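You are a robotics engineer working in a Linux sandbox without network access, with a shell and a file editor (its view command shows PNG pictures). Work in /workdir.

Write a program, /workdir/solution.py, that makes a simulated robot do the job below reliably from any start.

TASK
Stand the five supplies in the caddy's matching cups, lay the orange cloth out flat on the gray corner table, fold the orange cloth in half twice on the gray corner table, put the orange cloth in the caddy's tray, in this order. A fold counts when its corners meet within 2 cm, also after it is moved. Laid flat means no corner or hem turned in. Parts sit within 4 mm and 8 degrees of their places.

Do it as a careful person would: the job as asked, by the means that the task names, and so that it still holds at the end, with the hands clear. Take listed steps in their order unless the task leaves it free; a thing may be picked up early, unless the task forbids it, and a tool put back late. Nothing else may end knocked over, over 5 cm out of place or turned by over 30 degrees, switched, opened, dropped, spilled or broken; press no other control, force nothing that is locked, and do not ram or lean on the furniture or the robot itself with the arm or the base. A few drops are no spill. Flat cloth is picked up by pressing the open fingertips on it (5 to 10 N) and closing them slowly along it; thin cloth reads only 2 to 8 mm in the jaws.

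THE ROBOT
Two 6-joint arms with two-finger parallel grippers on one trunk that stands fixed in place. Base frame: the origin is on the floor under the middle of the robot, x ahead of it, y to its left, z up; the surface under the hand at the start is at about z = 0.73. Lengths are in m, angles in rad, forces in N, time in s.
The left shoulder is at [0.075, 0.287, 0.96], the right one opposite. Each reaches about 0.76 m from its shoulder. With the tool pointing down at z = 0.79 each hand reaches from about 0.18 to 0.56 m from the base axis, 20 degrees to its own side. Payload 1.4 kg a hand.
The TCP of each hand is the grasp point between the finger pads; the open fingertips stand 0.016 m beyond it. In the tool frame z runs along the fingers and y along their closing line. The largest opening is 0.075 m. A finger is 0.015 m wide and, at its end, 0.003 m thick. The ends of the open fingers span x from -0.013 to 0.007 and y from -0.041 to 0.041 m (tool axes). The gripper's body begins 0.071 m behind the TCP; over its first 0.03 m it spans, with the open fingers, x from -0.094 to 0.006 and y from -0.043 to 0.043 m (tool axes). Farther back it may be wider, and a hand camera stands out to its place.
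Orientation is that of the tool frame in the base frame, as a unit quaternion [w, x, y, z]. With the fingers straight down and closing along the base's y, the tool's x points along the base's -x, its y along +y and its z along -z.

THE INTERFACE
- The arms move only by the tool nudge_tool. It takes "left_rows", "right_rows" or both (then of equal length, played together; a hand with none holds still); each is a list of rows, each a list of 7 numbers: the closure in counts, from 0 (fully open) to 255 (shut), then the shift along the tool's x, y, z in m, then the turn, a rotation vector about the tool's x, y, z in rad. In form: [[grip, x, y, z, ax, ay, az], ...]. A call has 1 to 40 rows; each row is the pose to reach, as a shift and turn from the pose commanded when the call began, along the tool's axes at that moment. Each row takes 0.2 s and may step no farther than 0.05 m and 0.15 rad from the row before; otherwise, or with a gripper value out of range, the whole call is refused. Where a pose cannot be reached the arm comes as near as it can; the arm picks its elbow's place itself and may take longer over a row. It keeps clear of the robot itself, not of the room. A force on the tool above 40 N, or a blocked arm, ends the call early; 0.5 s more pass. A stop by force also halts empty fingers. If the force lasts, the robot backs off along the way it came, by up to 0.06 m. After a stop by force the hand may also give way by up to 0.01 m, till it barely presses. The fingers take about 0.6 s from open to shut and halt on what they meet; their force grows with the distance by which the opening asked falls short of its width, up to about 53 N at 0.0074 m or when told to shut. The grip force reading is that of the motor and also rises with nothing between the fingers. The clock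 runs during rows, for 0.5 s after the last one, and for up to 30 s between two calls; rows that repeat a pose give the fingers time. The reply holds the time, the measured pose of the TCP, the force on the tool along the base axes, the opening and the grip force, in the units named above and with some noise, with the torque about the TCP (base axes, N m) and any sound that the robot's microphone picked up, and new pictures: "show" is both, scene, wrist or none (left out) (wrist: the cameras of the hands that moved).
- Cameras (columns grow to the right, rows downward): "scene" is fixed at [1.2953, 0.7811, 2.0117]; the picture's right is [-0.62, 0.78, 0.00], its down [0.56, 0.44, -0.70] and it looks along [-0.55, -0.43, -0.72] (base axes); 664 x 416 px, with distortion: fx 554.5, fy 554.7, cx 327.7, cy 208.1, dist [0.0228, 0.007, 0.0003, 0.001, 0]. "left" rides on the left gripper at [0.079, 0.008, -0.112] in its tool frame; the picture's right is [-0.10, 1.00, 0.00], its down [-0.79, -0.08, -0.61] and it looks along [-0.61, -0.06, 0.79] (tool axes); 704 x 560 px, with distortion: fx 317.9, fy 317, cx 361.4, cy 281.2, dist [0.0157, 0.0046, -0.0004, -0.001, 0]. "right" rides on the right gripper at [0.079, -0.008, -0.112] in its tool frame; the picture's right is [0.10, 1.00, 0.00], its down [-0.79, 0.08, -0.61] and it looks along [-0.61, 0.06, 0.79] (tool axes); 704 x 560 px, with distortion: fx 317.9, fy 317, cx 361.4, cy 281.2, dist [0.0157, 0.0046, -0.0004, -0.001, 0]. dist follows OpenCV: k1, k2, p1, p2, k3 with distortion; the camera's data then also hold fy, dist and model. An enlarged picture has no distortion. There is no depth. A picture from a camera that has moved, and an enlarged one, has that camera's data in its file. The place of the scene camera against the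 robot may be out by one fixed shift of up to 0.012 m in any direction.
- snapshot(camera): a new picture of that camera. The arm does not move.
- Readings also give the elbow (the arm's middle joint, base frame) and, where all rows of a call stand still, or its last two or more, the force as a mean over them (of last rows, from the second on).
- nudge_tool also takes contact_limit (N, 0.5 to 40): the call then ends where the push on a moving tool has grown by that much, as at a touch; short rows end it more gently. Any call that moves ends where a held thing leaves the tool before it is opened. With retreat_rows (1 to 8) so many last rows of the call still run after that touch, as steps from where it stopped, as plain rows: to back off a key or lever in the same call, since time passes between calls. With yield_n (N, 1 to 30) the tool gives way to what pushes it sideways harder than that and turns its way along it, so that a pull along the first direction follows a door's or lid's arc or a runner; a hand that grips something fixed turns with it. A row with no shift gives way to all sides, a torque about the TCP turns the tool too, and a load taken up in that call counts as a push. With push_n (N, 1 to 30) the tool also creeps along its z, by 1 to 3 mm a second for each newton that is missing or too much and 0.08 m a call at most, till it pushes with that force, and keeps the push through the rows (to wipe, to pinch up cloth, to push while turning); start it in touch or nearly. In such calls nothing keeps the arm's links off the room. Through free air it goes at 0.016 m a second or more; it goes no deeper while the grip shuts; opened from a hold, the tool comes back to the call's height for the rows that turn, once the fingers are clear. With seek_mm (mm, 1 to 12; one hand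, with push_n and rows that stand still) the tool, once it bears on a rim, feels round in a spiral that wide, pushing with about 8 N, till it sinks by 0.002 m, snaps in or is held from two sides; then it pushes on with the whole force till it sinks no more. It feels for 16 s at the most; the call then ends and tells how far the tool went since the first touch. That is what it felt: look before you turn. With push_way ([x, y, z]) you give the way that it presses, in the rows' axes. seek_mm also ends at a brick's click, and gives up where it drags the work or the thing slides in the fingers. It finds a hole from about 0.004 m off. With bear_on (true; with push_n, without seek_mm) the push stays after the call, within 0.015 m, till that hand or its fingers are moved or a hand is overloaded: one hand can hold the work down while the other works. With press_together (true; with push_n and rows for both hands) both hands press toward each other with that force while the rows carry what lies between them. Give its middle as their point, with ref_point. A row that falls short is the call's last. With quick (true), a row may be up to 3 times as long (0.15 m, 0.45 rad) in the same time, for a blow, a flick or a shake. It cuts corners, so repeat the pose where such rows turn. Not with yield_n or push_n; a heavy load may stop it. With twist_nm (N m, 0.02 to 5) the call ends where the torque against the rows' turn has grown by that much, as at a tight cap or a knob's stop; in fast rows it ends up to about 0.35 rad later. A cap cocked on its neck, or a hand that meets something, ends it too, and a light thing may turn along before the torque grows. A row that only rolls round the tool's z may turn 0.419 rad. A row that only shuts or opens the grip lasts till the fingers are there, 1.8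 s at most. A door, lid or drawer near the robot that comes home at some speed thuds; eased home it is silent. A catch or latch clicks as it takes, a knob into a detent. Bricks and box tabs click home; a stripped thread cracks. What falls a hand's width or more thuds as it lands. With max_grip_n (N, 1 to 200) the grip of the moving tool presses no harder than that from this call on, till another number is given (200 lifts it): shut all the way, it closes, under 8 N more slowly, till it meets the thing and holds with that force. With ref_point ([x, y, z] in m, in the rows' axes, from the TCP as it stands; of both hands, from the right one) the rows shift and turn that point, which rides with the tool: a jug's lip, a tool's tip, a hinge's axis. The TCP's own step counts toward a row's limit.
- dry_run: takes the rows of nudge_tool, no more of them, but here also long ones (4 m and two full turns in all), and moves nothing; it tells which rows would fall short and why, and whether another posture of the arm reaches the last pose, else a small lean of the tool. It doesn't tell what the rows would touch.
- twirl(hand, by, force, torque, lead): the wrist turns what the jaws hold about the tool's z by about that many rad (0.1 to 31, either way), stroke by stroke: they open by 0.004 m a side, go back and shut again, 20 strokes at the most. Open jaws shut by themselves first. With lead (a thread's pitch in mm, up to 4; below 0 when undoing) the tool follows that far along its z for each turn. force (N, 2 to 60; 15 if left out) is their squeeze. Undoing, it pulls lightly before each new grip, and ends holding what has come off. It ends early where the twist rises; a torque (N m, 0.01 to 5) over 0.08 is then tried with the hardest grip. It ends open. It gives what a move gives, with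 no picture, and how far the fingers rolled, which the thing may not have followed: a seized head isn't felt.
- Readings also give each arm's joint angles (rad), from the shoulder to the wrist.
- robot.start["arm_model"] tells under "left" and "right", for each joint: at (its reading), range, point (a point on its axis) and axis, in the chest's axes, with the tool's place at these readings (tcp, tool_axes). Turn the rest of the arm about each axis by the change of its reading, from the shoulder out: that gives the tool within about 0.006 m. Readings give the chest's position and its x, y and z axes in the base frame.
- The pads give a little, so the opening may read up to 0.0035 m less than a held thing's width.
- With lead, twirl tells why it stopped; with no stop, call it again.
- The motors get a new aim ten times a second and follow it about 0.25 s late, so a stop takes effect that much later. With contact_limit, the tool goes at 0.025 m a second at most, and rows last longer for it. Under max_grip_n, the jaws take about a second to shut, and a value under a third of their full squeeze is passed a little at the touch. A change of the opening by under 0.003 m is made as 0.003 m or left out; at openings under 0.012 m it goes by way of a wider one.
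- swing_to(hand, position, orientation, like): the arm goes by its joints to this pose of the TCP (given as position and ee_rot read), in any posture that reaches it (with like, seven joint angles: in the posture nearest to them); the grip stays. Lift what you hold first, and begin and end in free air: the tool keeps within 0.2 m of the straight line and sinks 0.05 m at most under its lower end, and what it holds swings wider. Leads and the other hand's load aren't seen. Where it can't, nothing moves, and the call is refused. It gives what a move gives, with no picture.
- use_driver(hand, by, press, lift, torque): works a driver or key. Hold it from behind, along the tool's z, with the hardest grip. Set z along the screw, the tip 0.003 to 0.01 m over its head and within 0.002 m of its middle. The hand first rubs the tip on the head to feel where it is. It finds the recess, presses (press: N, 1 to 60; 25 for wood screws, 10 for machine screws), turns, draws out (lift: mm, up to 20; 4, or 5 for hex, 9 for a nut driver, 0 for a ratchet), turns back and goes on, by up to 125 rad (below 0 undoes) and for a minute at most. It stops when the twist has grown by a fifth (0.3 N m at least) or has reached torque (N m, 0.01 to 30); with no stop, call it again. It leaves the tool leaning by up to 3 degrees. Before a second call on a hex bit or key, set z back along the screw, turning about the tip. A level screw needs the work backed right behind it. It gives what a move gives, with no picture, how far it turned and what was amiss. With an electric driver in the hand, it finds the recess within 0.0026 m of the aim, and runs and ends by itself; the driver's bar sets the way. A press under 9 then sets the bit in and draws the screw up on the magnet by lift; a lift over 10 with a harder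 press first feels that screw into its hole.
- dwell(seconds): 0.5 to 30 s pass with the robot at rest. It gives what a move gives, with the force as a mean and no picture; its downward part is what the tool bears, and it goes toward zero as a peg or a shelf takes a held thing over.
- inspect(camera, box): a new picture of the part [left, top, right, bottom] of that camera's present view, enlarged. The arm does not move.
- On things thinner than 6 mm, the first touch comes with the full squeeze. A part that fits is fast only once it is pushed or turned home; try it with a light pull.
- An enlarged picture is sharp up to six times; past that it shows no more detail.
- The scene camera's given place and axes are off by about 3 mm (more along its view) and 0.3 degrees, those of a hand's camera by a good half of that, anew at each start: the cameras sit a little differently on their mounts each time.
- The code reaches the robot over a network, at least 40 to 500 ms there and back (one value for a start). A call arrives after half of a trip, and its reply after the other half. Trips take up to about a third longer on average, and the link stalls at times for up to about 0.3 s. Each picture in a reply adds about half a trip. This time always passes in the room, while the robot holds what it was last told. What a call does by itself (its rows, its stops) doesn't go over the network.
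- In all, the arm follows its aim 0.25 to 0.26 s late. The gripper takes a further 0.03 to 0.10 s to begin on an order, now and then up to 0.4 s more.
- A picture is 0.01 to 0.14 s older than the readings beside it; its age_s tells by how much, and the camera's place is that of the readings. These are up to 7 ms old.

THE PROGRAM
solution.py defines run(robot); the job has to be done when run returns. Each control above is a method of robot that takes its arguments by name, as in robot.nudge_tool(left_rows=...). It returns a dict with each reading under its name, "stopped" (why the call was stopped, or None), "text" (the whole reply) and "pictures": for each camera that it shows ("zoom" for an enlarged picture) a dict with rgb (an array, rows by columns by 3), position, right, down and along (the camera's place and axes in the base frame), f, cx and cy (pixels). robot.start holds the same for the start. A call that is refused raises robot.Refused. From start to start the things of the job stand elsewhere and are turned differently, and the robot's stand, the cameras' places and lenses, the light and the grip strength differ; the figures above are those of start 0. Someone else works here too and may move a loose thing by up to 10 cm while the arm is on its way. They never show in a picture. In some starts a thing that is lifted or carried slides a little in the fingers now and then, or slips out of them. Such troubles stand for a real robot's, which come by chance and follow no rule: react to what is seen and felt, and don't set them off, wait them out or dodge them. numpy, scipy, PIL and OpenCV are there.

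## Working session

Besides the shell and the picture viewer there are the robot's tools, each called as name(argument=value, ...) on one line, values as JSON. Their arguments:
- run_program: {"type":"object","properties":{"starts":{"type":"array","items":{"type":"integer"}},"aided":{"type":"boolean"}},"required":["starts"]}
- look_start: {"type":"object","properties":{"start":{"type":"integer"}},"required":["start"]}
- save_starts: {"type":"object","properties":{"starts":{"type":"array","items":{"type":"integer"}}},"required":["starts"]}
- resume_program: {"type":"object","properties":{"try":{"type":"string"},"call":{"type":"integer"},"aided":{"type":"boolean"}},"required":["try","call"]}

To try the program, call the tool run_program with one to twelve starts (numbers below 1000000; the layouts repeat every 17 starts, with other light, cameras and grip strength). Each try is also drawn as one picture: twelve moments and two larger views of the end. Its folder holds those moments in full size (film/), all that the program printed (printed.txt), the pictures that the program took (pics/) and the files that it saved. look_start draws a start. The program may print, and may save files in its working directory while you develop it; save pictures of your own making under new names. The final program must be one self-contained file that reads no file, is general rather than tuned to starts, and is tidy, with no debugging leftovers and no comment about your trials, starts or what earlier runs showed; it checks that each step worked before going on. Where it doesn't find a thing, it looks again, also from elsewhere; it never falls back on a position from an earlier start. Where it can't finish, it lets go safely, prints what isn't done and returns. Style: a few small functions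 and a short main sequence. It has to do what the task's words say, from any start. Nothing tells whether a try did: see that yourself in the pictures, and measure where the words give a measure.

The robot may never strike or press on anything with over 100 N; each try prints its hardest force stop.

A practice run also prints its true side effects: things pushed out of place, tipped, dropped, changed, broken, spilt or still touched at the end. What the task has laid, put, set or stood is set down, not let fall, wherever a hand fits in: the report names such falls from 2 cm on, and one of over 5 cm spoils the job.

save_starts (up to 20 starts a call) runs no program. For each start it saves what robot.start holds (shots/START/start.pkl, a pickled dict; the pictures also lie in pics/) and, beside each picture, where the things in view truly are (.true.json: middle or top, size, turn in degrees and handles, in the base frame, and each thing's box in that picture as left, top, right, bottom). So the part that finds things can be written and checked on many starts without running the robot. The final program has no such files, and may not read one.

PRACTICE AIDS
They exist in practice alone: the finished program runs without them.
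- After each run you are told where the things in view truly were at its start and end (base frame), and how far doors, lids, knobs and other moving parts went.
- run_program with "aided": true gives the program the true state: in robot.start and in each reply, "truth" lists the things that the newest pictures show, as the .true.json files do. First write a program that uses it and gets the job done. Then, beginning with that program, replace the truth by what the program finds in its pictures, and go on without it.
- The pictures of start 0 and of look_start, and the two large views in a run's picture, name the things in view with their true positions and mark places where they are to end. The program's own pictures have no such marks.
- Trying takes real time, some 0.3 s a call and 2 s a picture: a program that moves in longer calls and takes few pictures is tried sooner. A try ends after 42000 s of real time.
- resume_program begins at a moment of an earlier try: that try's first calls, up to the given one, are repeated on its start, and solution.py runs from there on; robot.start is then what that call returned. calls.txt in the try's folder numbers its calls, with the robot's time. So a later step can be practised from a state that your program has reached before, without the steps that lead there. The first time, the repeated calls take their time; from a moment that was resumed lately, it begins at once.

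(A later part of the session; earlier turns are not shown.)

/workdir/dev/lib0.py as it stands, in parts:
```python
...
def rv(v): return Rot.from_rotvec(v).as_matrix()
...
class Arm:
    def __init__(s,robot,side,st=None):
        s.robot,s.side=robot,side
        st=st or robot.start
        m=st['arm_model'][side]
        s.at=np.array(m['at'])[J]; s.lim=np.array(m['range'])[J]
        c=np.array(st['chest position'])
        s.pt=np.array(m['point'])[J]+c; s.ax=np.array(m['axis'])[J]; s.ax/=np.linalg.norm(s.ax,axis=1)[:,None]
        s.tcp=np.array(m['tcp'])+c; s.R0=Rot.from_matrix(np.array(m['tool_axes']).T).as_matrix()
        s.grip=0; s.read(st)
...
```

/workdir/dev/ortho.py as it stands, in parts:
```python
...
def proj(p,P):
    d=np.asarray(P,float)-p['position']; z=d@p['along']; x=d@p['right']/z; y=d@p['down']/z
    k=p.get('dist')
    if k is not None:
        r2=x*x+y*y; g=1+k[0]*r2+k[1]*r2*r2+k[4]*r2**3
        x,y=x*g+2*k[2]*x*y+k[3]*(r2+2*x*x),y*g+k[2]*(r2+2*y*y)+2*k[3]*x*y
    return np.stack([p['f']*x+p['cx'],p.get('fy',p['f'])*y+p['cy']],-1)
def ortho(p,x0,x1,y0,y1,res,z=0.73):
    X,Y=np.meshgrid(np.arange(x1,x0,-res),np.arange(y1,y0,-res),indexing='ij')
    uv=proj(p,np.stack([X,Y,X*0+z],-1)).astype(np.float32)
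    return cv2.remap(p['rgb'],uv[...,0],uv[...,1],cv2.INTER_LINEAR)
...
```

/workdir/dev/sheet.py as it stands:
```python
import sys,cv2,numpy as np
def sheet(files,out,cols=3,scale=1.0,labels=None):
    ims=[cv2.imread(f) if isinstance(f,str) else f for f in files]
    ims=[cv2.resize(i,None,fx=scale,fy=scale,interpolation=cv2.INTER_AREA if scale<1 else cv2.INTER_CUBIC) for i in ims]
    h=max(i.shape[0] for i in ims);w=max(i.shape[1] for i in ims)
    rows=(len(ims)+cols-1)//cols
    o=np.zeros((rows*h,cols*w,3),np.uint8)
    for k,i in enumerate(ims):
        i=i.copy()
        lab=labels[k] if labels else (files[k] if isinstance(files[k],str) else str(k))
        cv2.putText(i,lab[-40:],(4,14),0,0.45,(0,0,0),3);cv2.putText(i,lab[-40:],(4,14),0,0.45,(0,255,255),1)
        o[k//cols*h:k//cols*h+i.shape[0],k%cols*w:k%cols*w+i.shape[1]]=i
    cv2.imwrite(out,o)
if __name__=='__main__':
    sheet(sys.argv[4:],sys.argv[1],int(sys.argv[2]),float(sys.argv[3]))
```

run_program(starts=[0], aided=true)

```text
start 0: the program ran to its end; ended at 135 s after 46 calls; force stops 0; side effects: none; picture: runs/003_start0/film.png
truly, at the start (base frame, m): green caddy middle [0.383, -0.144, 0.742], turned -97.0 degrees; alcohol bottle middle [0.412, -0.538, 0.748], turned -1.0 degrees; glue stick middle [0.354, -0.466, 0.778], turned -104.0 degrees; grease jar middle [0.279, -0.436, 0.758], turned -84.0 degrees; needle tube middle [0.349, -0.388, 0.773], turned -84.0 degrees; oil bottle middle [0.42, -0.341, 0.771], turned -84.0 degrees; orange cloth middle [0.554, 0.382, 0.731], its own corners [[0.41, 0.551, 0.731], [0.387, 0.249, 0.731], [0.689, 0.22, 0.731], [0.709, 0.519, 0.714]], 100% lying open; gray corner table top [0.456, -0.085, 0.73], turned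 -90.0 degrees; caddy's tray top [0.348, -0.14, 0.734], turned -97.0 degrees; supplies board middle [0.349, -0.388, 0.736], turned -84.0 degrees; teal t-shirt middle [0.529, -0.59, 0.772], its own corners (two of the hem, then the upper outer ends) [[0.434, -0.6, 0.732], [0.55, -0.577, 0.731], [0.434, -0.664, 0.74], [0.452, -0.527, 0.733]], the middle of its top edge [0.613, -0.642, 0.74], 11% lying open
truly, at the end (base frame, m): green caddy middle [0.383, -0.144, 0.742], turned -97.0 degrees; alcohol bottle middle [0.412, -0.538, 0.748], turned -1.0 degrees; glue stick middle [0.354, -0.466, 0.778], turned -104.0 degrees; grease jar middle [0.279, -0.436, 0.758], turned -84.0 degrees; needle tube middle [0.349, -0.388, 0.773], turned -84.0 degrees; oil bottle middle [0.42, -0.341, 0.771], turned -84.0 degrees; orange cloth middle [0.554, 0.382, 0.731], its own corners [[0.41, 0.551, 0.731], [0.387, 0.249, 0.731], [0.689, 0.22, 0.731], [0.709, 0.519, 0.714]], 100% lying open; gray corner table top [0.456, -0.085, 0.73], turned -90.0 degrees; caddy's tray top [0.348, -0.14, 0.734], turned -97.0 degrees; supplies board middle [0.349, -0.388, 0.736], turned -84.0 degrees; teal t-shirt middle [0.529, -0.59, 0.772], its own corners (two of the hem, then the upper outer ends) [[0.434, -0.6, 0.732], [0.55, -0.577, 0.731], [0.434, -0.664, 0.74], [0.452, -0.527, 0.733]], the middle of its top edge [0.613, -0.642, 0.74], 11% lying open
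3 -0.3 -1.8] [-0.3 -0.3  0.3] [-0.1 -0.2  0.2] None [-1.2, 0.6, -1.8]
right [-2.9 -1.2  3.9] [ 0.7 -0.6  0.9] [0.2 0.1 0.4] None [-2.0, -1.7, -1.2]
right [2.1 1.4 3.2] [-1.3 -0.9  0.4] [ 0.  -0.2  0.1] None [1.0, -0.4, 0.8]
right [ 1.3  0.  -4.8] [ 1.2  1.8 -1.6] [-0.4  0.   0.4] None [-0.7, -0.7, -1.1]
right [-1.4 -4.4  5.5] [-0.3 -0.5 -0.1] [ 0.2 -0.4  0.2] None [-3.5, -3.4, -1.3]
right [ 0.2  4.  -1.2] [-0.6 -1.   1.5] [-0.1 -0.1  0.3] None [-2.8, -1.2, -1.3]
right [ 4.3  5.  -1.3] [ 1.   0.8 -0.3] [-0.1  0.   0.3] None [1.9, 1.1, 0.8]
right [-2.6 -3.9  6.1] [-1.3 -0.8  0.1] [-0.  -0.4 -0.4] None [-0.3, 0.4, 1.8]
right [ 1.2 -2.3  0.7] [ 1.8  0.4 -0.7] [-0.3 -0.4 -0.3] None [-1.7, -3.0, -0.6]
right [3.7 2.2 0.6] [-1.2 -0.2  0.7] [-0.6 -0.2 -0.2] None [1.9, 1.8, -0.1]
right [-4.4 -1.6 -1.7] [-0.3  0.2 -0.4] [-0.1  0.1  0. ] None [-2.3, 1.3, -1.3]
right [-0.2  3.6  1. ] [ 0.8 -0.1 -0.3] [-0.2 -0.4  0.3] None [-3.0, 1.4, -0.9]
right [-1.8 -5.1  0.9] [-0.4  0.4 -0.6] [ 0.2 -0.4  0.4] None [-3.6, -1.7, -0.6]
right [ 2.1  1.4 -0.4] [ 1.  -0.3  1. ] [-0.1 -0.3 -0.1] None [-2.1, -1.7, -0.3]
right [-1.1  3.2 -2.1] [-0.3  0.3  0.3] [ 0.  -0.2  0.4] None [1.8, 2.1, 0.7]
right [ 4.6 -2.2  2.5] [-0.9 -0.5 -0.9] [ 0.1 -0.1 -0. ] None [1.6, 1.2, 1.6]
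left [-0.7  5.2  6.5] [-0.  -0.1  0.3] [-0.6  0.1  0.3] None [-1.5, 2.5, -1.6]
left [ 5.3 -6.4 -0.9] [-1.1  0.4 -0.4] [-0.4 -0.1  0. ] None [2.6, -3.3, 1.9]
left [-4.8  1.1  4. ] [ 0.8 -1.1 -1.1] [-0.1 -0.2  0.1] None [-0.7, 0.3, 0.3]
left [ 0.2  0.  -7.5] [0.4 1.4 1.1] [-0.3 -0.2  0.2] None [2.2, -2.2, 0.3]
left [-2.  -0.6  7.1] [-1.3 -0.5 -0.9] [-0.  -0.4  0.3] None [-1.1, 5.1, -1.7]
left [-1.4  2.5 -2.9] [ 1.2 -0.4  0.8] [ 0.1 -0.2 -0. ] None [-1.6, 0.5, -1.9]
left [ 1.1 -1.1 -1.3] [-0.4  0.7 -0.4] [ 0.3 -0.2  0.4] None [-1.0, 1.2, -1.0]
left [1.5 3.5 7.4] [-0.6 -0.3 -0.3] [ 0.1 -0.4  0.4] None [-2.4, 5.3, -0.5]
left [-2.  -5.7 -9.1] [ 1.2 -0.3  0.8] [-0.1  0.  -0.2] None [1.0, -0.4, -0.5]
left [1.8 0.9 4.7] [-0.5 -0.4 -0.4] [ 0.2 -0.1  0.2] None [0.9, -2.2, 1.3]
left [-0.4  3.1  2.9] [-0.8  0.3 -0.4] [-0.1  0.3  0.2] None [-2.9, 3.4, -1.7]
left [-1.8 -0.1 -6. ] [ 1.4  0.2 -0.2] [-0.6 -0.7 -0.1] None [3.2, -2.6, -0.4]
left [-0.7  2.3 -2. ] [0.1 0.7 1. ] [-0.  -0.1 -0.6] None [2.2, -2.8, 1.5]
left [1.5 1.3 1.2] [ 0.1 -0.5 -0.6] [-0.2 -0.3  0.2] None [2.5, -0.9, 0.9]
left [-0.6 -1.   0.4] [-0.8  0.5  0.5] [ 0.3 -0.3  0.2] None [2.2, -0.7, 1.3]
left [ 0.5  0.2 -3. ] [ 0.   0.2 -0.6] [-0.4  0.   0.1] None [0.1, 1.1, -1.2]
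```

```bash
cd /workdir; cat runs/003*/printed.txt
```

```text
right [-2.4  2.2 -0.7] [ 0.   0.1 -0.7] [ 0.3 -0.1  0.5] None [-1.8, -1.6, -0.7]
right [4.4 3.1 1.4] [-0.4 -0.4  1.1] [ 0.1 -0.5  0.4] None [2.1, 0.7, 0.4]
right [ 1.1 -0.9  6.4] [ 0.  -1.2 -0. ] [-0.1  0.   0.2] None [-0.3, -0.1, 1.1]
right [ 1.9  0.6 -3.8] [ 0.5  1.7 -0.8] [-0.2 -0.1  0.4] None [2.0, 1.4, -0.3]
right [-5.   1.5  2. ] [ 0.6 -0.5  0.6] [-0.2 -0.1  0. ] None [0.1, 0.7, 0.2]
right [ 5.5 -3.8  4.1] [-1.1 -0.7 -0.6] [-0.2 -0.4  0.1] None [1.4, 0.1, 0.9]
right [-3.3 -0.8 -0.2] [ 0.2 -0.1  0.5] [-0.3 -0.7  0.2] None [-2.8, -0.7, -0.2]
right [-1.5  2.2  0.6] [ 0.5  0.3 -0. ] [ 0.2 -0.3  0. ] None [-4.3, -0.8, -1.8]
right [0.2 0.9 1.5] [ 0.1  0.5 -0.6] [-0.2 -0.  -0.1] None [-7.7, -4.4, -2.9]
right [ 2.6 -0.6 -7.9] [-0.4  0.7 -0. ] [ 0.1 -0.3 -0.1] None [2.5, 2.4, 0.1]
right [-1.3 -0.3 -1.8] [-0.3 -0.3  0.3] [-0.1 -0.2  0.2] None [-1.2, 0.6, -1.8]
right [-2.9 -1.2  3.9] [ 0.7 -0.6  0.9] [0.2 0.1 0.4] None [-2.0, -1.7, -1.2]
right [2.1 1.4 3.2] [-1.3 -0.9  0.4] [ 0.  -0.2  0.1] None [1.0, -0.4, 0.8]
right [ 1.3  0.  -4.8] [ 1.2  1.8 -1.6] [-0.4  0.   0.4] None [-0.7, -0.7, -1.1]
right [-1.4 -4.4  5.5] [-0.3 -0.5 -0.1] [ 0.2 -0.4  0.2] None [-3.5, -3.4, -1.3]
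right [ 0.2  4.  -1.2] [-0.6 -1.   1.5] [-0.1 -0.1  0.3] None [-2.8, -1.2, -1.3]
right [ 4.3  5.  -1.3] [ 1.   0.8 -0.3] [-0.1  0.   0.3] None [1.9, 1.1, 0.8]
right [-2.6 -3.9  6.1] [-1.3 -0.8  0.1] [-0.  -0.4 -0.4] None [-0.3, 0.4, 1.8]
right [ 1.2 -2.3  0.7] [ 1.8  0.4 -0.7] [-0.3 -0.4 -0.3] None [-1.7, -3.0, -0.6]
right [3.7 2.2 0.6] [-1.2 -0.2  0.7] [-0.6 -0.2 -0.2] None [1.9, 1.8, -0.1]
right [-4.4 -1.6 -1.7] [-0.3  0.2 -0.4] [-0.1  0.1  0. ] None [-2.3, 1.3, -1.3]
right [-0.2  3.6  1. ] [ 0.8 -0.1 -0.3] [-0.2 -0.4  0.3] None [-3.0, 1.4, -0.9]
right [-1.8 -5.1  0.9] [-0.4  0.4 -0.6] [ 0.2 -0.4  0.4] None [-3.6, -1.7, -0.6]
right [ 2.1  1.4 -0.4] [ 1.  -0.3  1. ] [-0.1 -0.3 -0.1] None [-2.1, -1.7, -0.3]
right [-1.1  3.2 -2.1] [-0.3  0.3  0.3] [ 0.  -0.2  0.4] None [1.8, 2.1, 0.7]
right [ 4.6 -2.2  2.5] [-0.9 -0.5 -0.9] [ 0.1 -0.1 -0. ] None [1.6, 1.2, 1.6]
left [-0.7  5.2  6.5] [-0.  -0.1  0.3] [-0.6  0.1  0.3] None [-1.5, 2.5, -1.6]
left [ 5.3 -6.4 -0.9] [-1.1  0.4 -0.4] [-0.4 -0.1  0. ] None [2.6, -3.3, 1.9]
left [-4.8  1.1  4. ] [ 0.8 -1.1 -1.1] [-0.1 -0.2  0.1] None [-0.7, 0.3, 0.3]
left [ 0.2  0.  -7.5] [0.4 1.4 1.1] [-0.3 -0.2  0.2] None [2.2, -2.2, 0.3]
left [-2.  -0.6  7.1] [-1.3 -0.5 -0.9] [-0.  -0.4  0.3] None [-1.1, 5.1, -1.7]
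left [-1.4  2.5 -2.9] [ 1.2 -0.4  0.8] [ 0.1 -0.2 -0. ] None [-1.6, 0.5, -1.9]
left [ 1.1 -1.1 -1.3] [-0.4  0.7 -0.4] [ 0.3 -0.2  0.4] None [-1.0, 1.2, -1.0]
left [1.5 3.5 7.4] [-0.6 -0.3 -0.3] [ 0.1 -0.4  0.4] None [-2.4, 5.3, -0.5]
left [-2.  -5.7 -9.1] [ 1.2 -0.3  0.8] [-0.1  0.  -0.2] None [1.0, -0.4, -0.5]
left [1.8 0.9 4.7] [-0.5 -0.4 -0.4] [ 0.2 -0.1  0.2] None [0.9, -2.2, 1.3]
left [-0.4  3.1  2.9] [-0.8  0.3 -0.4] [-0.1  0.3  0.2] None [-2.9, 3.4, -1.7]
left [-1.8 -0.1 -6. ] [ 1.4  0.2 -0.2] [-0.6 -0.7 -0.1] None [3.2, -2.6, -0.4]
left [-0.7  2.3 -2. ] [0.1 0.7 1. ] [-0.  -0.1 -0.6] None [2.2, -2.8, 1.5]
left [1.5 1.3 1.2] [ 0.1 -0.5 -0.6] [-0.2 -0.3  0.2] None [2.5, -0.9, 0.9]
left [-0.6 -1.   0.4] [-0.8  0.5  0.5] [ 0.3 -0.3  0.2] None [2.2, -0.7, 1.3]
left [ 0.5  0.2 -3. ] [ 0.   0.2 -0.6] [-0.4  0.   0.1] None [0.1, 1.1, -1.2]
```

```bash
cd /workdir; P=runs/003_start0/pics; ls $P | grep png | tr '\n' ' '; python3 dev/sheet.py dev/s1.png 4 0.6 $P/00[3-9]_right.png $P/01[0-4]_right.png
```

```text
000_left.png 000_right.png 000_scene.png 003_right.png 005_right.png 006_right.png 008_right.png 009_right.png 011_right.png 012_right.png 014_right.png 015_right.png 016_right.png 018_right.png 019_right.png 021_right.png 022_right.png 024_right.png 025_right.png 027_right.png 028_right.png 030_right.png 031_right.png 033_right.png 034_right.png 035_right.png 037_right.png 038_right.png 040_right.png 042_left.png 044_left.png 045_left.png 047_left.png 049_left.png 050_left.png 051_left.png 053_left.png 054_left.png 056_left.png 057_left.png 058_left.png 060_left.png 061_left.png 063_left.png 064_left.png 065_zoom.png 
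```

View /workdir/dev/s1.png

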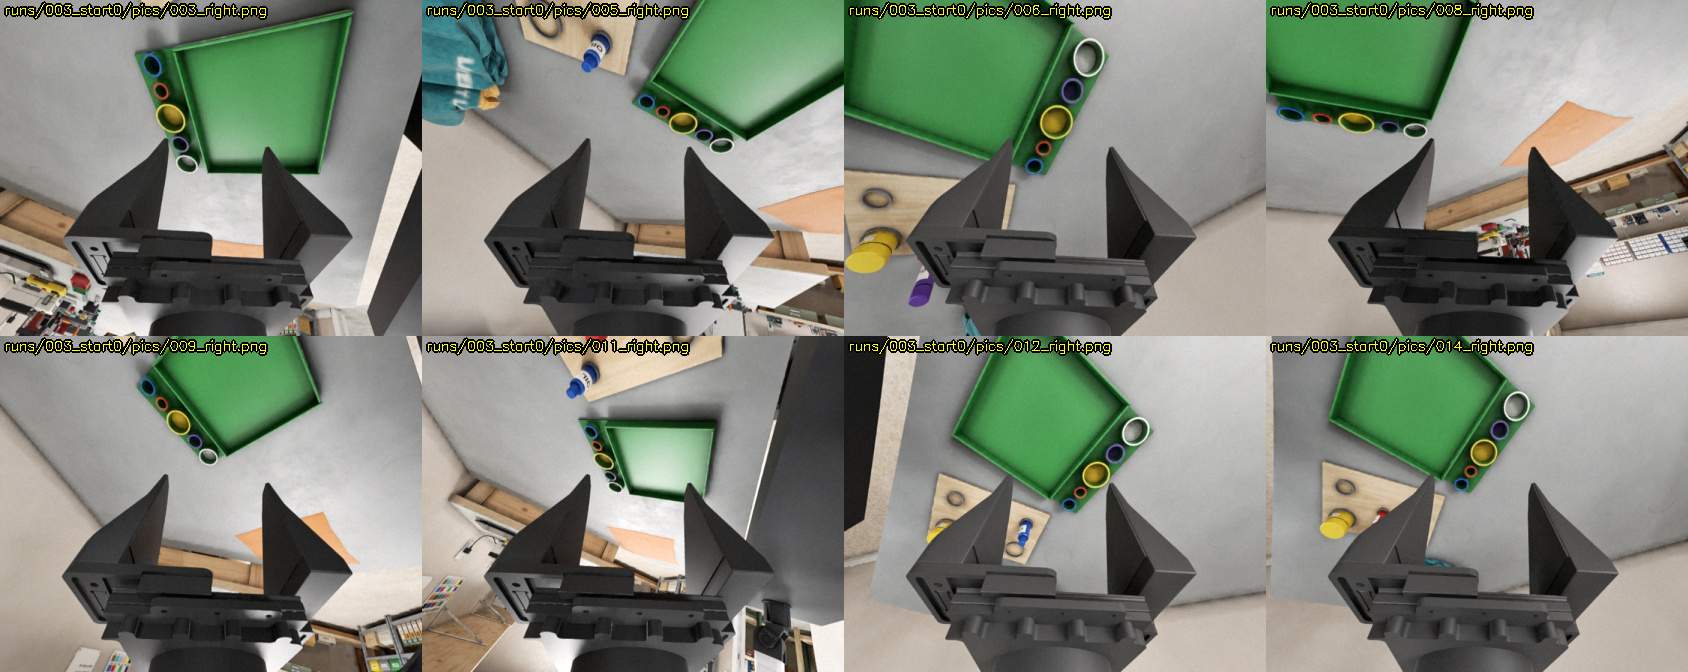

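```bash
cd /workdir/dev; cat > m1.py <<'E'
from lib0 import *
from ortho import proj
log=pickle.load(open('../runs/003_start0/log.pkl','rb'))
z=log[-1]['pictures']['zoom']
a=cv2.resize(z['rgb'][...,::-1],None,fx=1.6,fy=1.6,interpolation=cv2.INTER_CUBIC)
b=cv2.resize(log[1]['pictures']['right']['rgb'][:320,190:630,::-1],None,fx=2.07,fy=2.07,interpolation=cv2.INTER_CUBIC)
h=min(len(a),len(b))
cv2.imwrite('s1.png',np.hstack([a[:h,100:950],b[:h]]))
E
python3 m1.py
```

```text
(no output)
```

View /workdir/dev/s1.png

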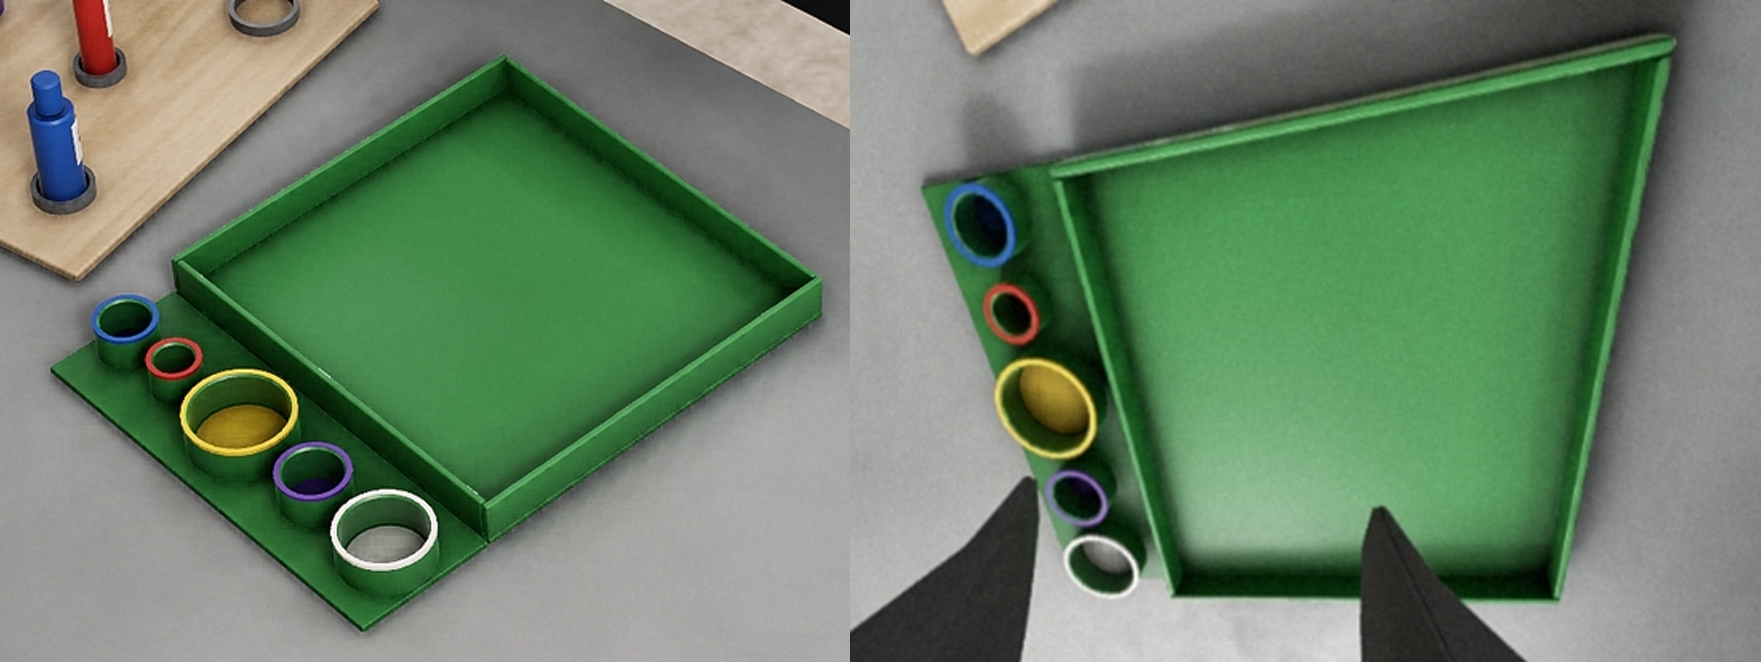

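```bash
cd /workdir/dev; cat > m1.py <<'E'
from lib0 import *
from ortho import proj,ortho
log=pickle.load(open('../runs/003_start0/log.pkl','rb'))
z=log[-1]['pictures']['zoom']
P=np.array([[.107,-.135,.024],[-.107,-.135,.024],[-.107,.065,.024],[.107,.065,.024],[.107,.135,.004],[-.107,.135,.004],[-.107,-.135,0]])
uv=(np.array([[507,57],[822,280],[487,511],[172,262],[51,369],[363,627],[821,314.]])+[100.5,.5])/1.6-.5
K=np.array([[z['f'],0,z['cx']],[0,z['f'],z['cy']],[0,0,1]])
ok,r,t=cv2.solvePnP(P,uv,K,None,flags=cv2.SOLVEPNP_SQPNP); r,t=cv2.solvePnPRefineLM(P,uv,K,None,r,t)
R=cv2.Rodrigues(r)[0]; c=dict(z,position=-R.T@t[:,0],right=R[0],down=R[1],along=R[2])
print(proj(c,P)-uv)
W=rv([0,0,np.radians(-97)]); print(W@c['position']+[.383,-.144,.73],z['position'])
o=ortho(c,-.125,.125,.05,.15,.0002,.024).transpose(1,0,2)[...,::-1].copy()
for x in np.arange(-.12,.121,.01):
    u=int((.125-x)/.0002); cv2.line(o,(u,0),(u,12),(0,0,255)); cv2.putText(o,'%d'%round(x*1000),(u-10,25),0,.35,(0,0,255))
cv2.line(o,(0,250),(1250,250),(0,0,255))
cv2.imwrite('s1.png',o)
E
python3 m1.py
```

```text
[[-1.18649611 -0.60897336]
 [ 0.12483765 -0.76786549]
 [-0.75988812 -1.15140446]
 [-0.11537381 -0.54420657]
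 [ 1.16790896  0.64378537]
 [-0.05572005  0.49688828]
 [ 0.80617699  1.93996242]]
[1.29470733 0.80061828 2.02385829] [1.2953 0.7811 2.0117]
```

View /workdir/dev/s1.png

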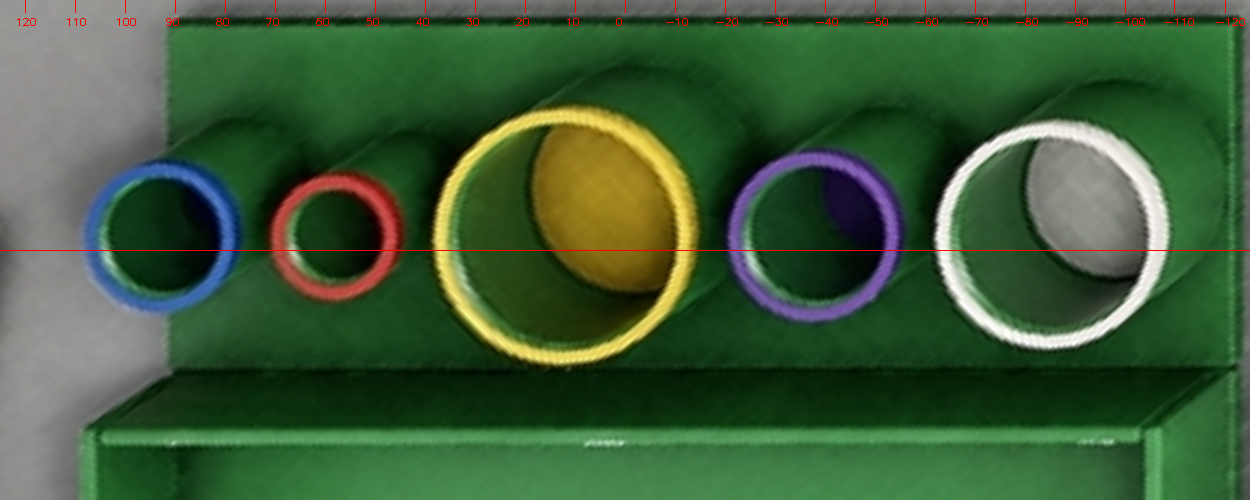

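```bash
cd /workdir/dev; cat > m2.py <<'E'
from lib0 import *
from ortho import proj
from sheet import sheet
from scipy.optimize import least_squares
from scipy.ndimage import map_coordinates,gaussian_filter1d
log=pickle.load(open('../runs/003_start0/log.pkl','rb'))
masks={}
for side in('right','left'):
    S=np.array([r['pictures'][side]['rgb'] for r in log[1:-1] if r['side']==side]).astype(float).mean(-1)
    m=(np.percentile(S,50,axis=0)<75).astype(np.uint8); m[:215]=0; m[330:]=1
    masks[side]=cv2.dilate(m,np.ones((9,9),np.uint8))
CUP={'b':(.0925,.0105),'r':(.0575,.008),'y':(.0118,.021),'p':(-.0383,.0125),'w':(-.0855,.018)}
def chans(rgb):
    I=rgb.astype(np.float32); r,g,b=I[...,0],I[...,1],I[...,2]; s=I.max(-1)+40
    return dict(g=(g-np.maximum(r,b))/s,b=(b-g)/255,r=(r-g)/255,y=(r-b)/255+r/255,p=(r+b-2*g)/255,w=(r+b)/510)
def model(eye,par):
    P=[];T=[];K=[]
    def line(a,b,n):
        a,b=np.array(a),np.array(b)
        for t in np.linspace(.06,.94,n): P.append(a+t*(b-a));T.append((b-a)/np.linalg.norm(b-a));K.append('g')
    X,Y,Y1=.107,.135,.065
    def zz(out,d,h): return 0 if out>d else h
    z=zz(-eye[1],Y,.024); line([-X,-Y,z],[X,-Y,z],24)
    z=zz(eye[0],X,.024); line([X,-Y,z],[X,Y1,z],24)
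    z=zz(eye[0],X,.004); line([X,Y1+.02,z],[X,Y,z],5)
    z=zz(eye[1],Y,.004); line([X,Y,z],[-X,Y,z],24)
    z=zz(-eye[0],X,.004); line([-X,Y,z],[-X,Y1+.02,z],5)
    z=zz(-eye[0],X,.024); line([-X,Y1,z],[-X,-Y,z],24)
    for i,(k,(x,r)) in enumerate(CUP.items()):
        for a in np.arange(0,6.28,6.283/20):
            P.append([x+par[i]+(r+.0037+par[7])*np.cos(a),.103+par[5]+(r+.0037+par[7])*np.sin(a),.0235+par[6]]);T.append([-np.sin(a),np.cos(a),0]);K.append(k)
    return np.array(P),np.array(T),np.array(K)
def moved(c,x):
    Q=rv(x[3:]); return dict(c,position=c['position']+x[:3],right=Q@c['right'],down=Q@c['down'],along=Q@c['along'])
def fit(c,mask,W,o,par=np.zeros(8)):
    ch=chans(c['rgb']); x=np.zeros(6)
    for w in(60,40,25,12,8,6,4,3):
        cc=moved(c,x); eye=W.T@(cc['position']-o)
        P0,T,K=model(eye,par); P=P0@W.T+o;T=T@W.T
        uv=proj(cc,P); t=proj(cc,P+T*1e-4)-uv; t/=np.linalg.norm(t,axis=1)[:,None]; n=np.c_[-t[:,1],t[:,0]]
        d=np.arange(-w-4,w+4.01,.25); S=uv[:,None]+n[:,None]*d[None,:,None]
        bad=map_coordinates(mask,[S[...,1],S[...,0]],order=0,cval=1)>0
        sc=np.zeros(bad.shape)
        for k in ch:
            v=map_coordinates(ch[k],[S[K==k][...,1],S[K==k][...,0]],order=1)
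            sc[K==k]=-gaussian_filter1d(v,5,order=1)*10 if k=='g' else -gaussian_filter1d(v,6,order=2)*50
        sc[cv2.dilate(bad.astype(np.uint8),np.ones((1,25),np.uint8))>0]=0; sc[:,:16]=0; sc[:,-16:]=0
        i=sc.argmax(1); ok=(sc.max(1)>.04)&(i>16)&(i<len(d)-17)&((P-cc['position'])@cc['along']>0.03)
        if w>8: ok&=K=='g'
        tg=uv+n*d[i][:,None]
        f=lambda x:((proj(moved(c,x),P[ok])-tg[ok])*n[ok]).sum(1)
        s=least_squares(lambda x:np.r_[f(x),x[:3]/.02,x[3:]/.06],x,loss='cauchy',f_scale=max(.5,w/6),x_scale=.01); x=s.x
    e=f(x); good=abs(e)<1.5
    cov=np.linalg.inv(s.jac.T@s.jac)*.25
    return x,dict(P=P0[ok][good],tg=tg[ok][good],n=n[ok][good],K=K[ok][good],cov=cov,e=e[good]),uv
if __name__=='__main__':
    W=rv([0,0,np.radians(-97)]);o=np.array([.383,-.144,.73]); out=[];ims=[]
    for r in log[1:-1]:
        s=r['side'];c=r['pictures'][s]; x,obs,uv=fit(c,masks[s],W,o)
        p=np.array(r[s+'_position']); dp=x[:3]+(rv(x[3:])-np.eye(3))@(p-c['position'])
        print(s[0],len(obs['e']),'%.2f'%obs['e'].std(),'tcp',np.round(dp*1e3,1),'rot',np.round(np.degrees(x[3:]),2),'sd',np.round(np.sqrt(np.diag(obs['cov']))[:3].max()*1e3,1),np.round(np.array(r[s+'_joint angles'])[J],2))
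        im=c['rgb'][:340,:,::-1].copy()
        for u in uv: cv2.circle(im,tuple(np.round(u).astype(int)),1,(0,0,255),-1)
        ims.append(im); out.append(({k:v for k,v in r.items() if k!='pictures'},{k:v for k,v in c.items() if k!='rgb'},x,obs))
    pickle.dump(out,open('fit3.pkl','wb'))
    sheet(ims[::3][:12],'s1.png',3,.8)
E
python3 m2.py
```

```text
r 71 0.71 tcp [-44.7   5.7   6.1] rot [ -2.28 -16.23   0.  ] sd 2.5 [ 0.5   0.17  1.92  0.89  1.68 -0.66]
r 43 0.62 tcp [22.5 -9.7 -2.7] rot [ 1.56 -4.01  0.26] sd 3.3 [ 0.2   0.03  1.94  0.85  1.68 -0.1 ]
r 29 0.24 tcp [ 68.  -12.2  -9.8] rot [-0.31  6.57 -2.81] sd 5.4 [0.12 0.38 1.74 0.83 1.31 1.43]
r 54 0.53 tcp [ -2.1  32.6 -53.4] rot [ -5.08 -15.33  -4.57] sd 2.9 [ 0.71 -0.06  2.08  0.64  1.5   0.52]
r 57 0.47 tcp [-81.2  54.5 -35.2] rot [ -7.54 -20.39  -5.78] sd 2.5 [ 0.67  0.17  1.48  1.31  1.75 -0.01]
r 92 0.48 tcp [-4.9 -6.  42.2] rot [-5.06 -1.99  0.64] sd 2.7 [-0.15 -0.55  2.31  1.03  1.27 -1.29]
r 45 0.63 tcp [-87.8 -29.9   4.9] rot [  5.13 -23.71  -0.34] sd 4.0 [0.22 0.41 1.43 1.36 1.39 1.36]
r 42 0.71 tcp [-123.8    6.9   24. ] rot [ -3.79 -27.96   0.56] sd 4.3 [0.22 0.49 1.21 1.38 1.43 1.41]
r 36 0.49 tcp [ 20.5 -20.2  24.1] rot [ 4.71 -4.79  0.89] sd 4.5 [0.53 0.78 0.95 1.27 1.52 1.1 ]
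r 49 0.53 tcp [17.  -8.4 12. ] rot [ 2.36 -2.79  0.29] sd 2.2 [0.73 0.2  1.97 0.55 1.74 0.96]
r 63 0.57 tcp [-65.5 -21.5  12.4] rot [  0.91 -13.64   0.41] sd 3.4 [ 0.22 -0.2   1.78  1.11  1.44 -0.91]
r 77 0.50 tcp [-54.9   9.    4. ] rot [ -2.07 -12.79   0.71] sd 2.5 [ 0.39 -0.03  1.73  1.29  1.86  0.18]
r 62 0.57 tcp [-98.9  13.2 -60. ] rot [ -6.19 -34.37   0.16] sd 2.3 [-0.31  0.17  2.    1.02  1.05  1.21]
r 81 0.49 tcp [-52.4   2.2 -11. ] rot [ -1.88 -14.64   1.08] sd 2.5 [0.09 0.05 1.78 1.37 1.4  0.57]
r 54 0.55 tcp [ -9.4 -16.6  35.7] rot [ 1.96 -2.87  0.41] sd 2.5 [ 0.85  0.36  1.76  0.92  1.59 -0.07]
r 126 0.48 tcp [-5.2  1.7  1.9] rot [-0.74 -2.88  1.42] sd 2.1 [0.3  0.48 1.49 1.11 1.23 0.87]
r 83 0.65 tcp [-35.6  11.2  -5.2] rot [ -1.65 -10.31  -0.41] sd 1.9 [0.7  0.14 1.71 1.31 1.88 1.06]
r 61 0.71 tcp [-68.6   7.1  -7.3] rot [ -2.67 -20.96   1.  ] sd 2.3 [-0.13  0.08  2.12  0.91  0.98  1.42]
r 56 0.48 tcp [ -7.5 -45.9  49.1] rot [14.35 -3.93  0.06] sd 1.6 [0.72 0.35 1.67 0.92 1.96 1.58]
r 44 0.51 tcp [-34.7 -16.2 -23.1] rot [  1.13 -15.06   1.68] sd 1.9 [ 0.39 -0.13  2.27  0.95  1.58  1.88]
r 48 0.63 tcp [-51.1 -19.9 -43.9] rot [  2.58 -20.54   4.18] sd 2.9 [ 0.01 -0.04  2.12  1.18  1.31  1.48]
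r 43 0.41 tcp [ 37.7 -10.1  -4.7] rot [ 0.26 -2.7   1.12] sd 3.9 [-0.18  0.47  1.46  1.34  1.47  0.08]
r 43 0.72 tcp [-26.  -10.6  29.1] rot [ -0.56 -11.06  -2.41] sd 3.3 [ 0.58  0.57  1.4   1.1   1.37 -0.02]
r 37 0.55 tcp [-14.2   7.7   0.7] rot [-1.5  -8.19  3.42] sd 2.8 [0.65 0.58 1.4  1.28 1.48 0.02]
r 53 0.53 tcp [-60.  -31.9 -19.4] rot [  5.98 -18.7    6.89] sd 2.1 [ 0.37 -0.02  1.95  1.03  1.68  1.44]
r 76 0.54 tcp [-32.7 -13.  -19.6] rot [  1.65 -11.69   2.2 ] sd 2.7 [ 0.13 -0.46  2.42  0.93  1.37  1.31]
l 80 0.48 tcp [ -6.3 -35.9  60.8] rot [11.7  -4.1   1.56] sd 2.3 [ 0.74  0.41  1.5   0.88  1.33 -0.09]
l 96 0.58 tcp [-32.5 -20.3  60.5] rot [ 7.09 -5.97  3.02] sd 2.9 [ 0.82  0.06  1.79  0.88  1.6  -0.27]
l 49 0.33 tcp [116.8 -10.1   9.8] rot [ 1.66 18.84  2.05] sd 2.2 [0.56 0.71 1.07 1.35 1.22 1.67]
l 78 0.35 tcp [ 9.2 -1.7 54.8] rot [ 8.33 -1.64  0.65] sd 2.5 [ 0.77  0.37  1.79  0.63  1.26 -0.56]
l 63 0.51 tcp [-33.3 -60.5 -12.8] rot [11.01 -9.73  4.56] sd 2.2 [1.16 0.73 1.01 1.1  1.7  0.03]
l 104 0.42 tcp [-3.9  0.7  4.9] rot [-0.19 -2.21  1.68] sd 1.8 [ 0.51  0.49  1.29  1.02  1.48 -0.57]
l 89 0.32 tcp [-15.4 -72.6 105.2] rot [14.64 -4.97  1.53] sd 3.0 [ 0.58  0.39  1.11  1.41  1.54 -0.03]
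l 61 0.66 tcp [-28.5  -4.5  -3.4] rot [ -1.31 -10.    -0.21] sd 1.3 [1.05 0.79 0.93 1.14 1.78 0.56]
l 74 0.45 tcp [-10.1 -59.   69.6] rot [13.23 -4.18  1.02] sd 3.3 [ 0.81  0.26  1.41  1.16  1.2  -0.63]
l 93 0.46 tcp [-11.8 -18.8 100.7] rot [10.25 -4.35  1.47] sd 4.0 [ 0.55  0.    1.61  1.4   1.13 -1.05]
l 95 0.59 tcp [-48.8  -7.8  -5. ] rot [ -0.82 -10.92   1.83] sd 2.1 [1.02 0.51 1.05 1.35 1.74 0.48]
l 46 0.67 tcp [-39.3   3.1 -37.8] rot [  0.57 -20.63  -1.93] sd 1.4 [0.69 0.55 1.56 1.1  1.2  1.76]
l 60 0.26 tcp [  7.8 -50.5  88.2] rot [13.89 -3.76  1.23] sd 3.3 [ 0.66  0.5   1.27  0.85  1.47 -0.67]
l 68 0.44 tcp [-130.   -29.8    6.9] rot [  6.09 -25.82   1.39] sd 4.5 [0.46 0.34 1.49 0.99 0.94 1.85]
l 87 0.48 tcp [-34.8 -18.3  77.5] rot [ 9.55 -6.37  3.19] sd 3.3 [0.48 0.18 1.71 1.11 1.39 0.27]
l 91 0.60 tcp [-46.  -36.2  66.3] rot [ 9.16 -7.25  3.68] sd 3.6 [0.55 0.09 1.61 1.23 1.48 0.45]
```

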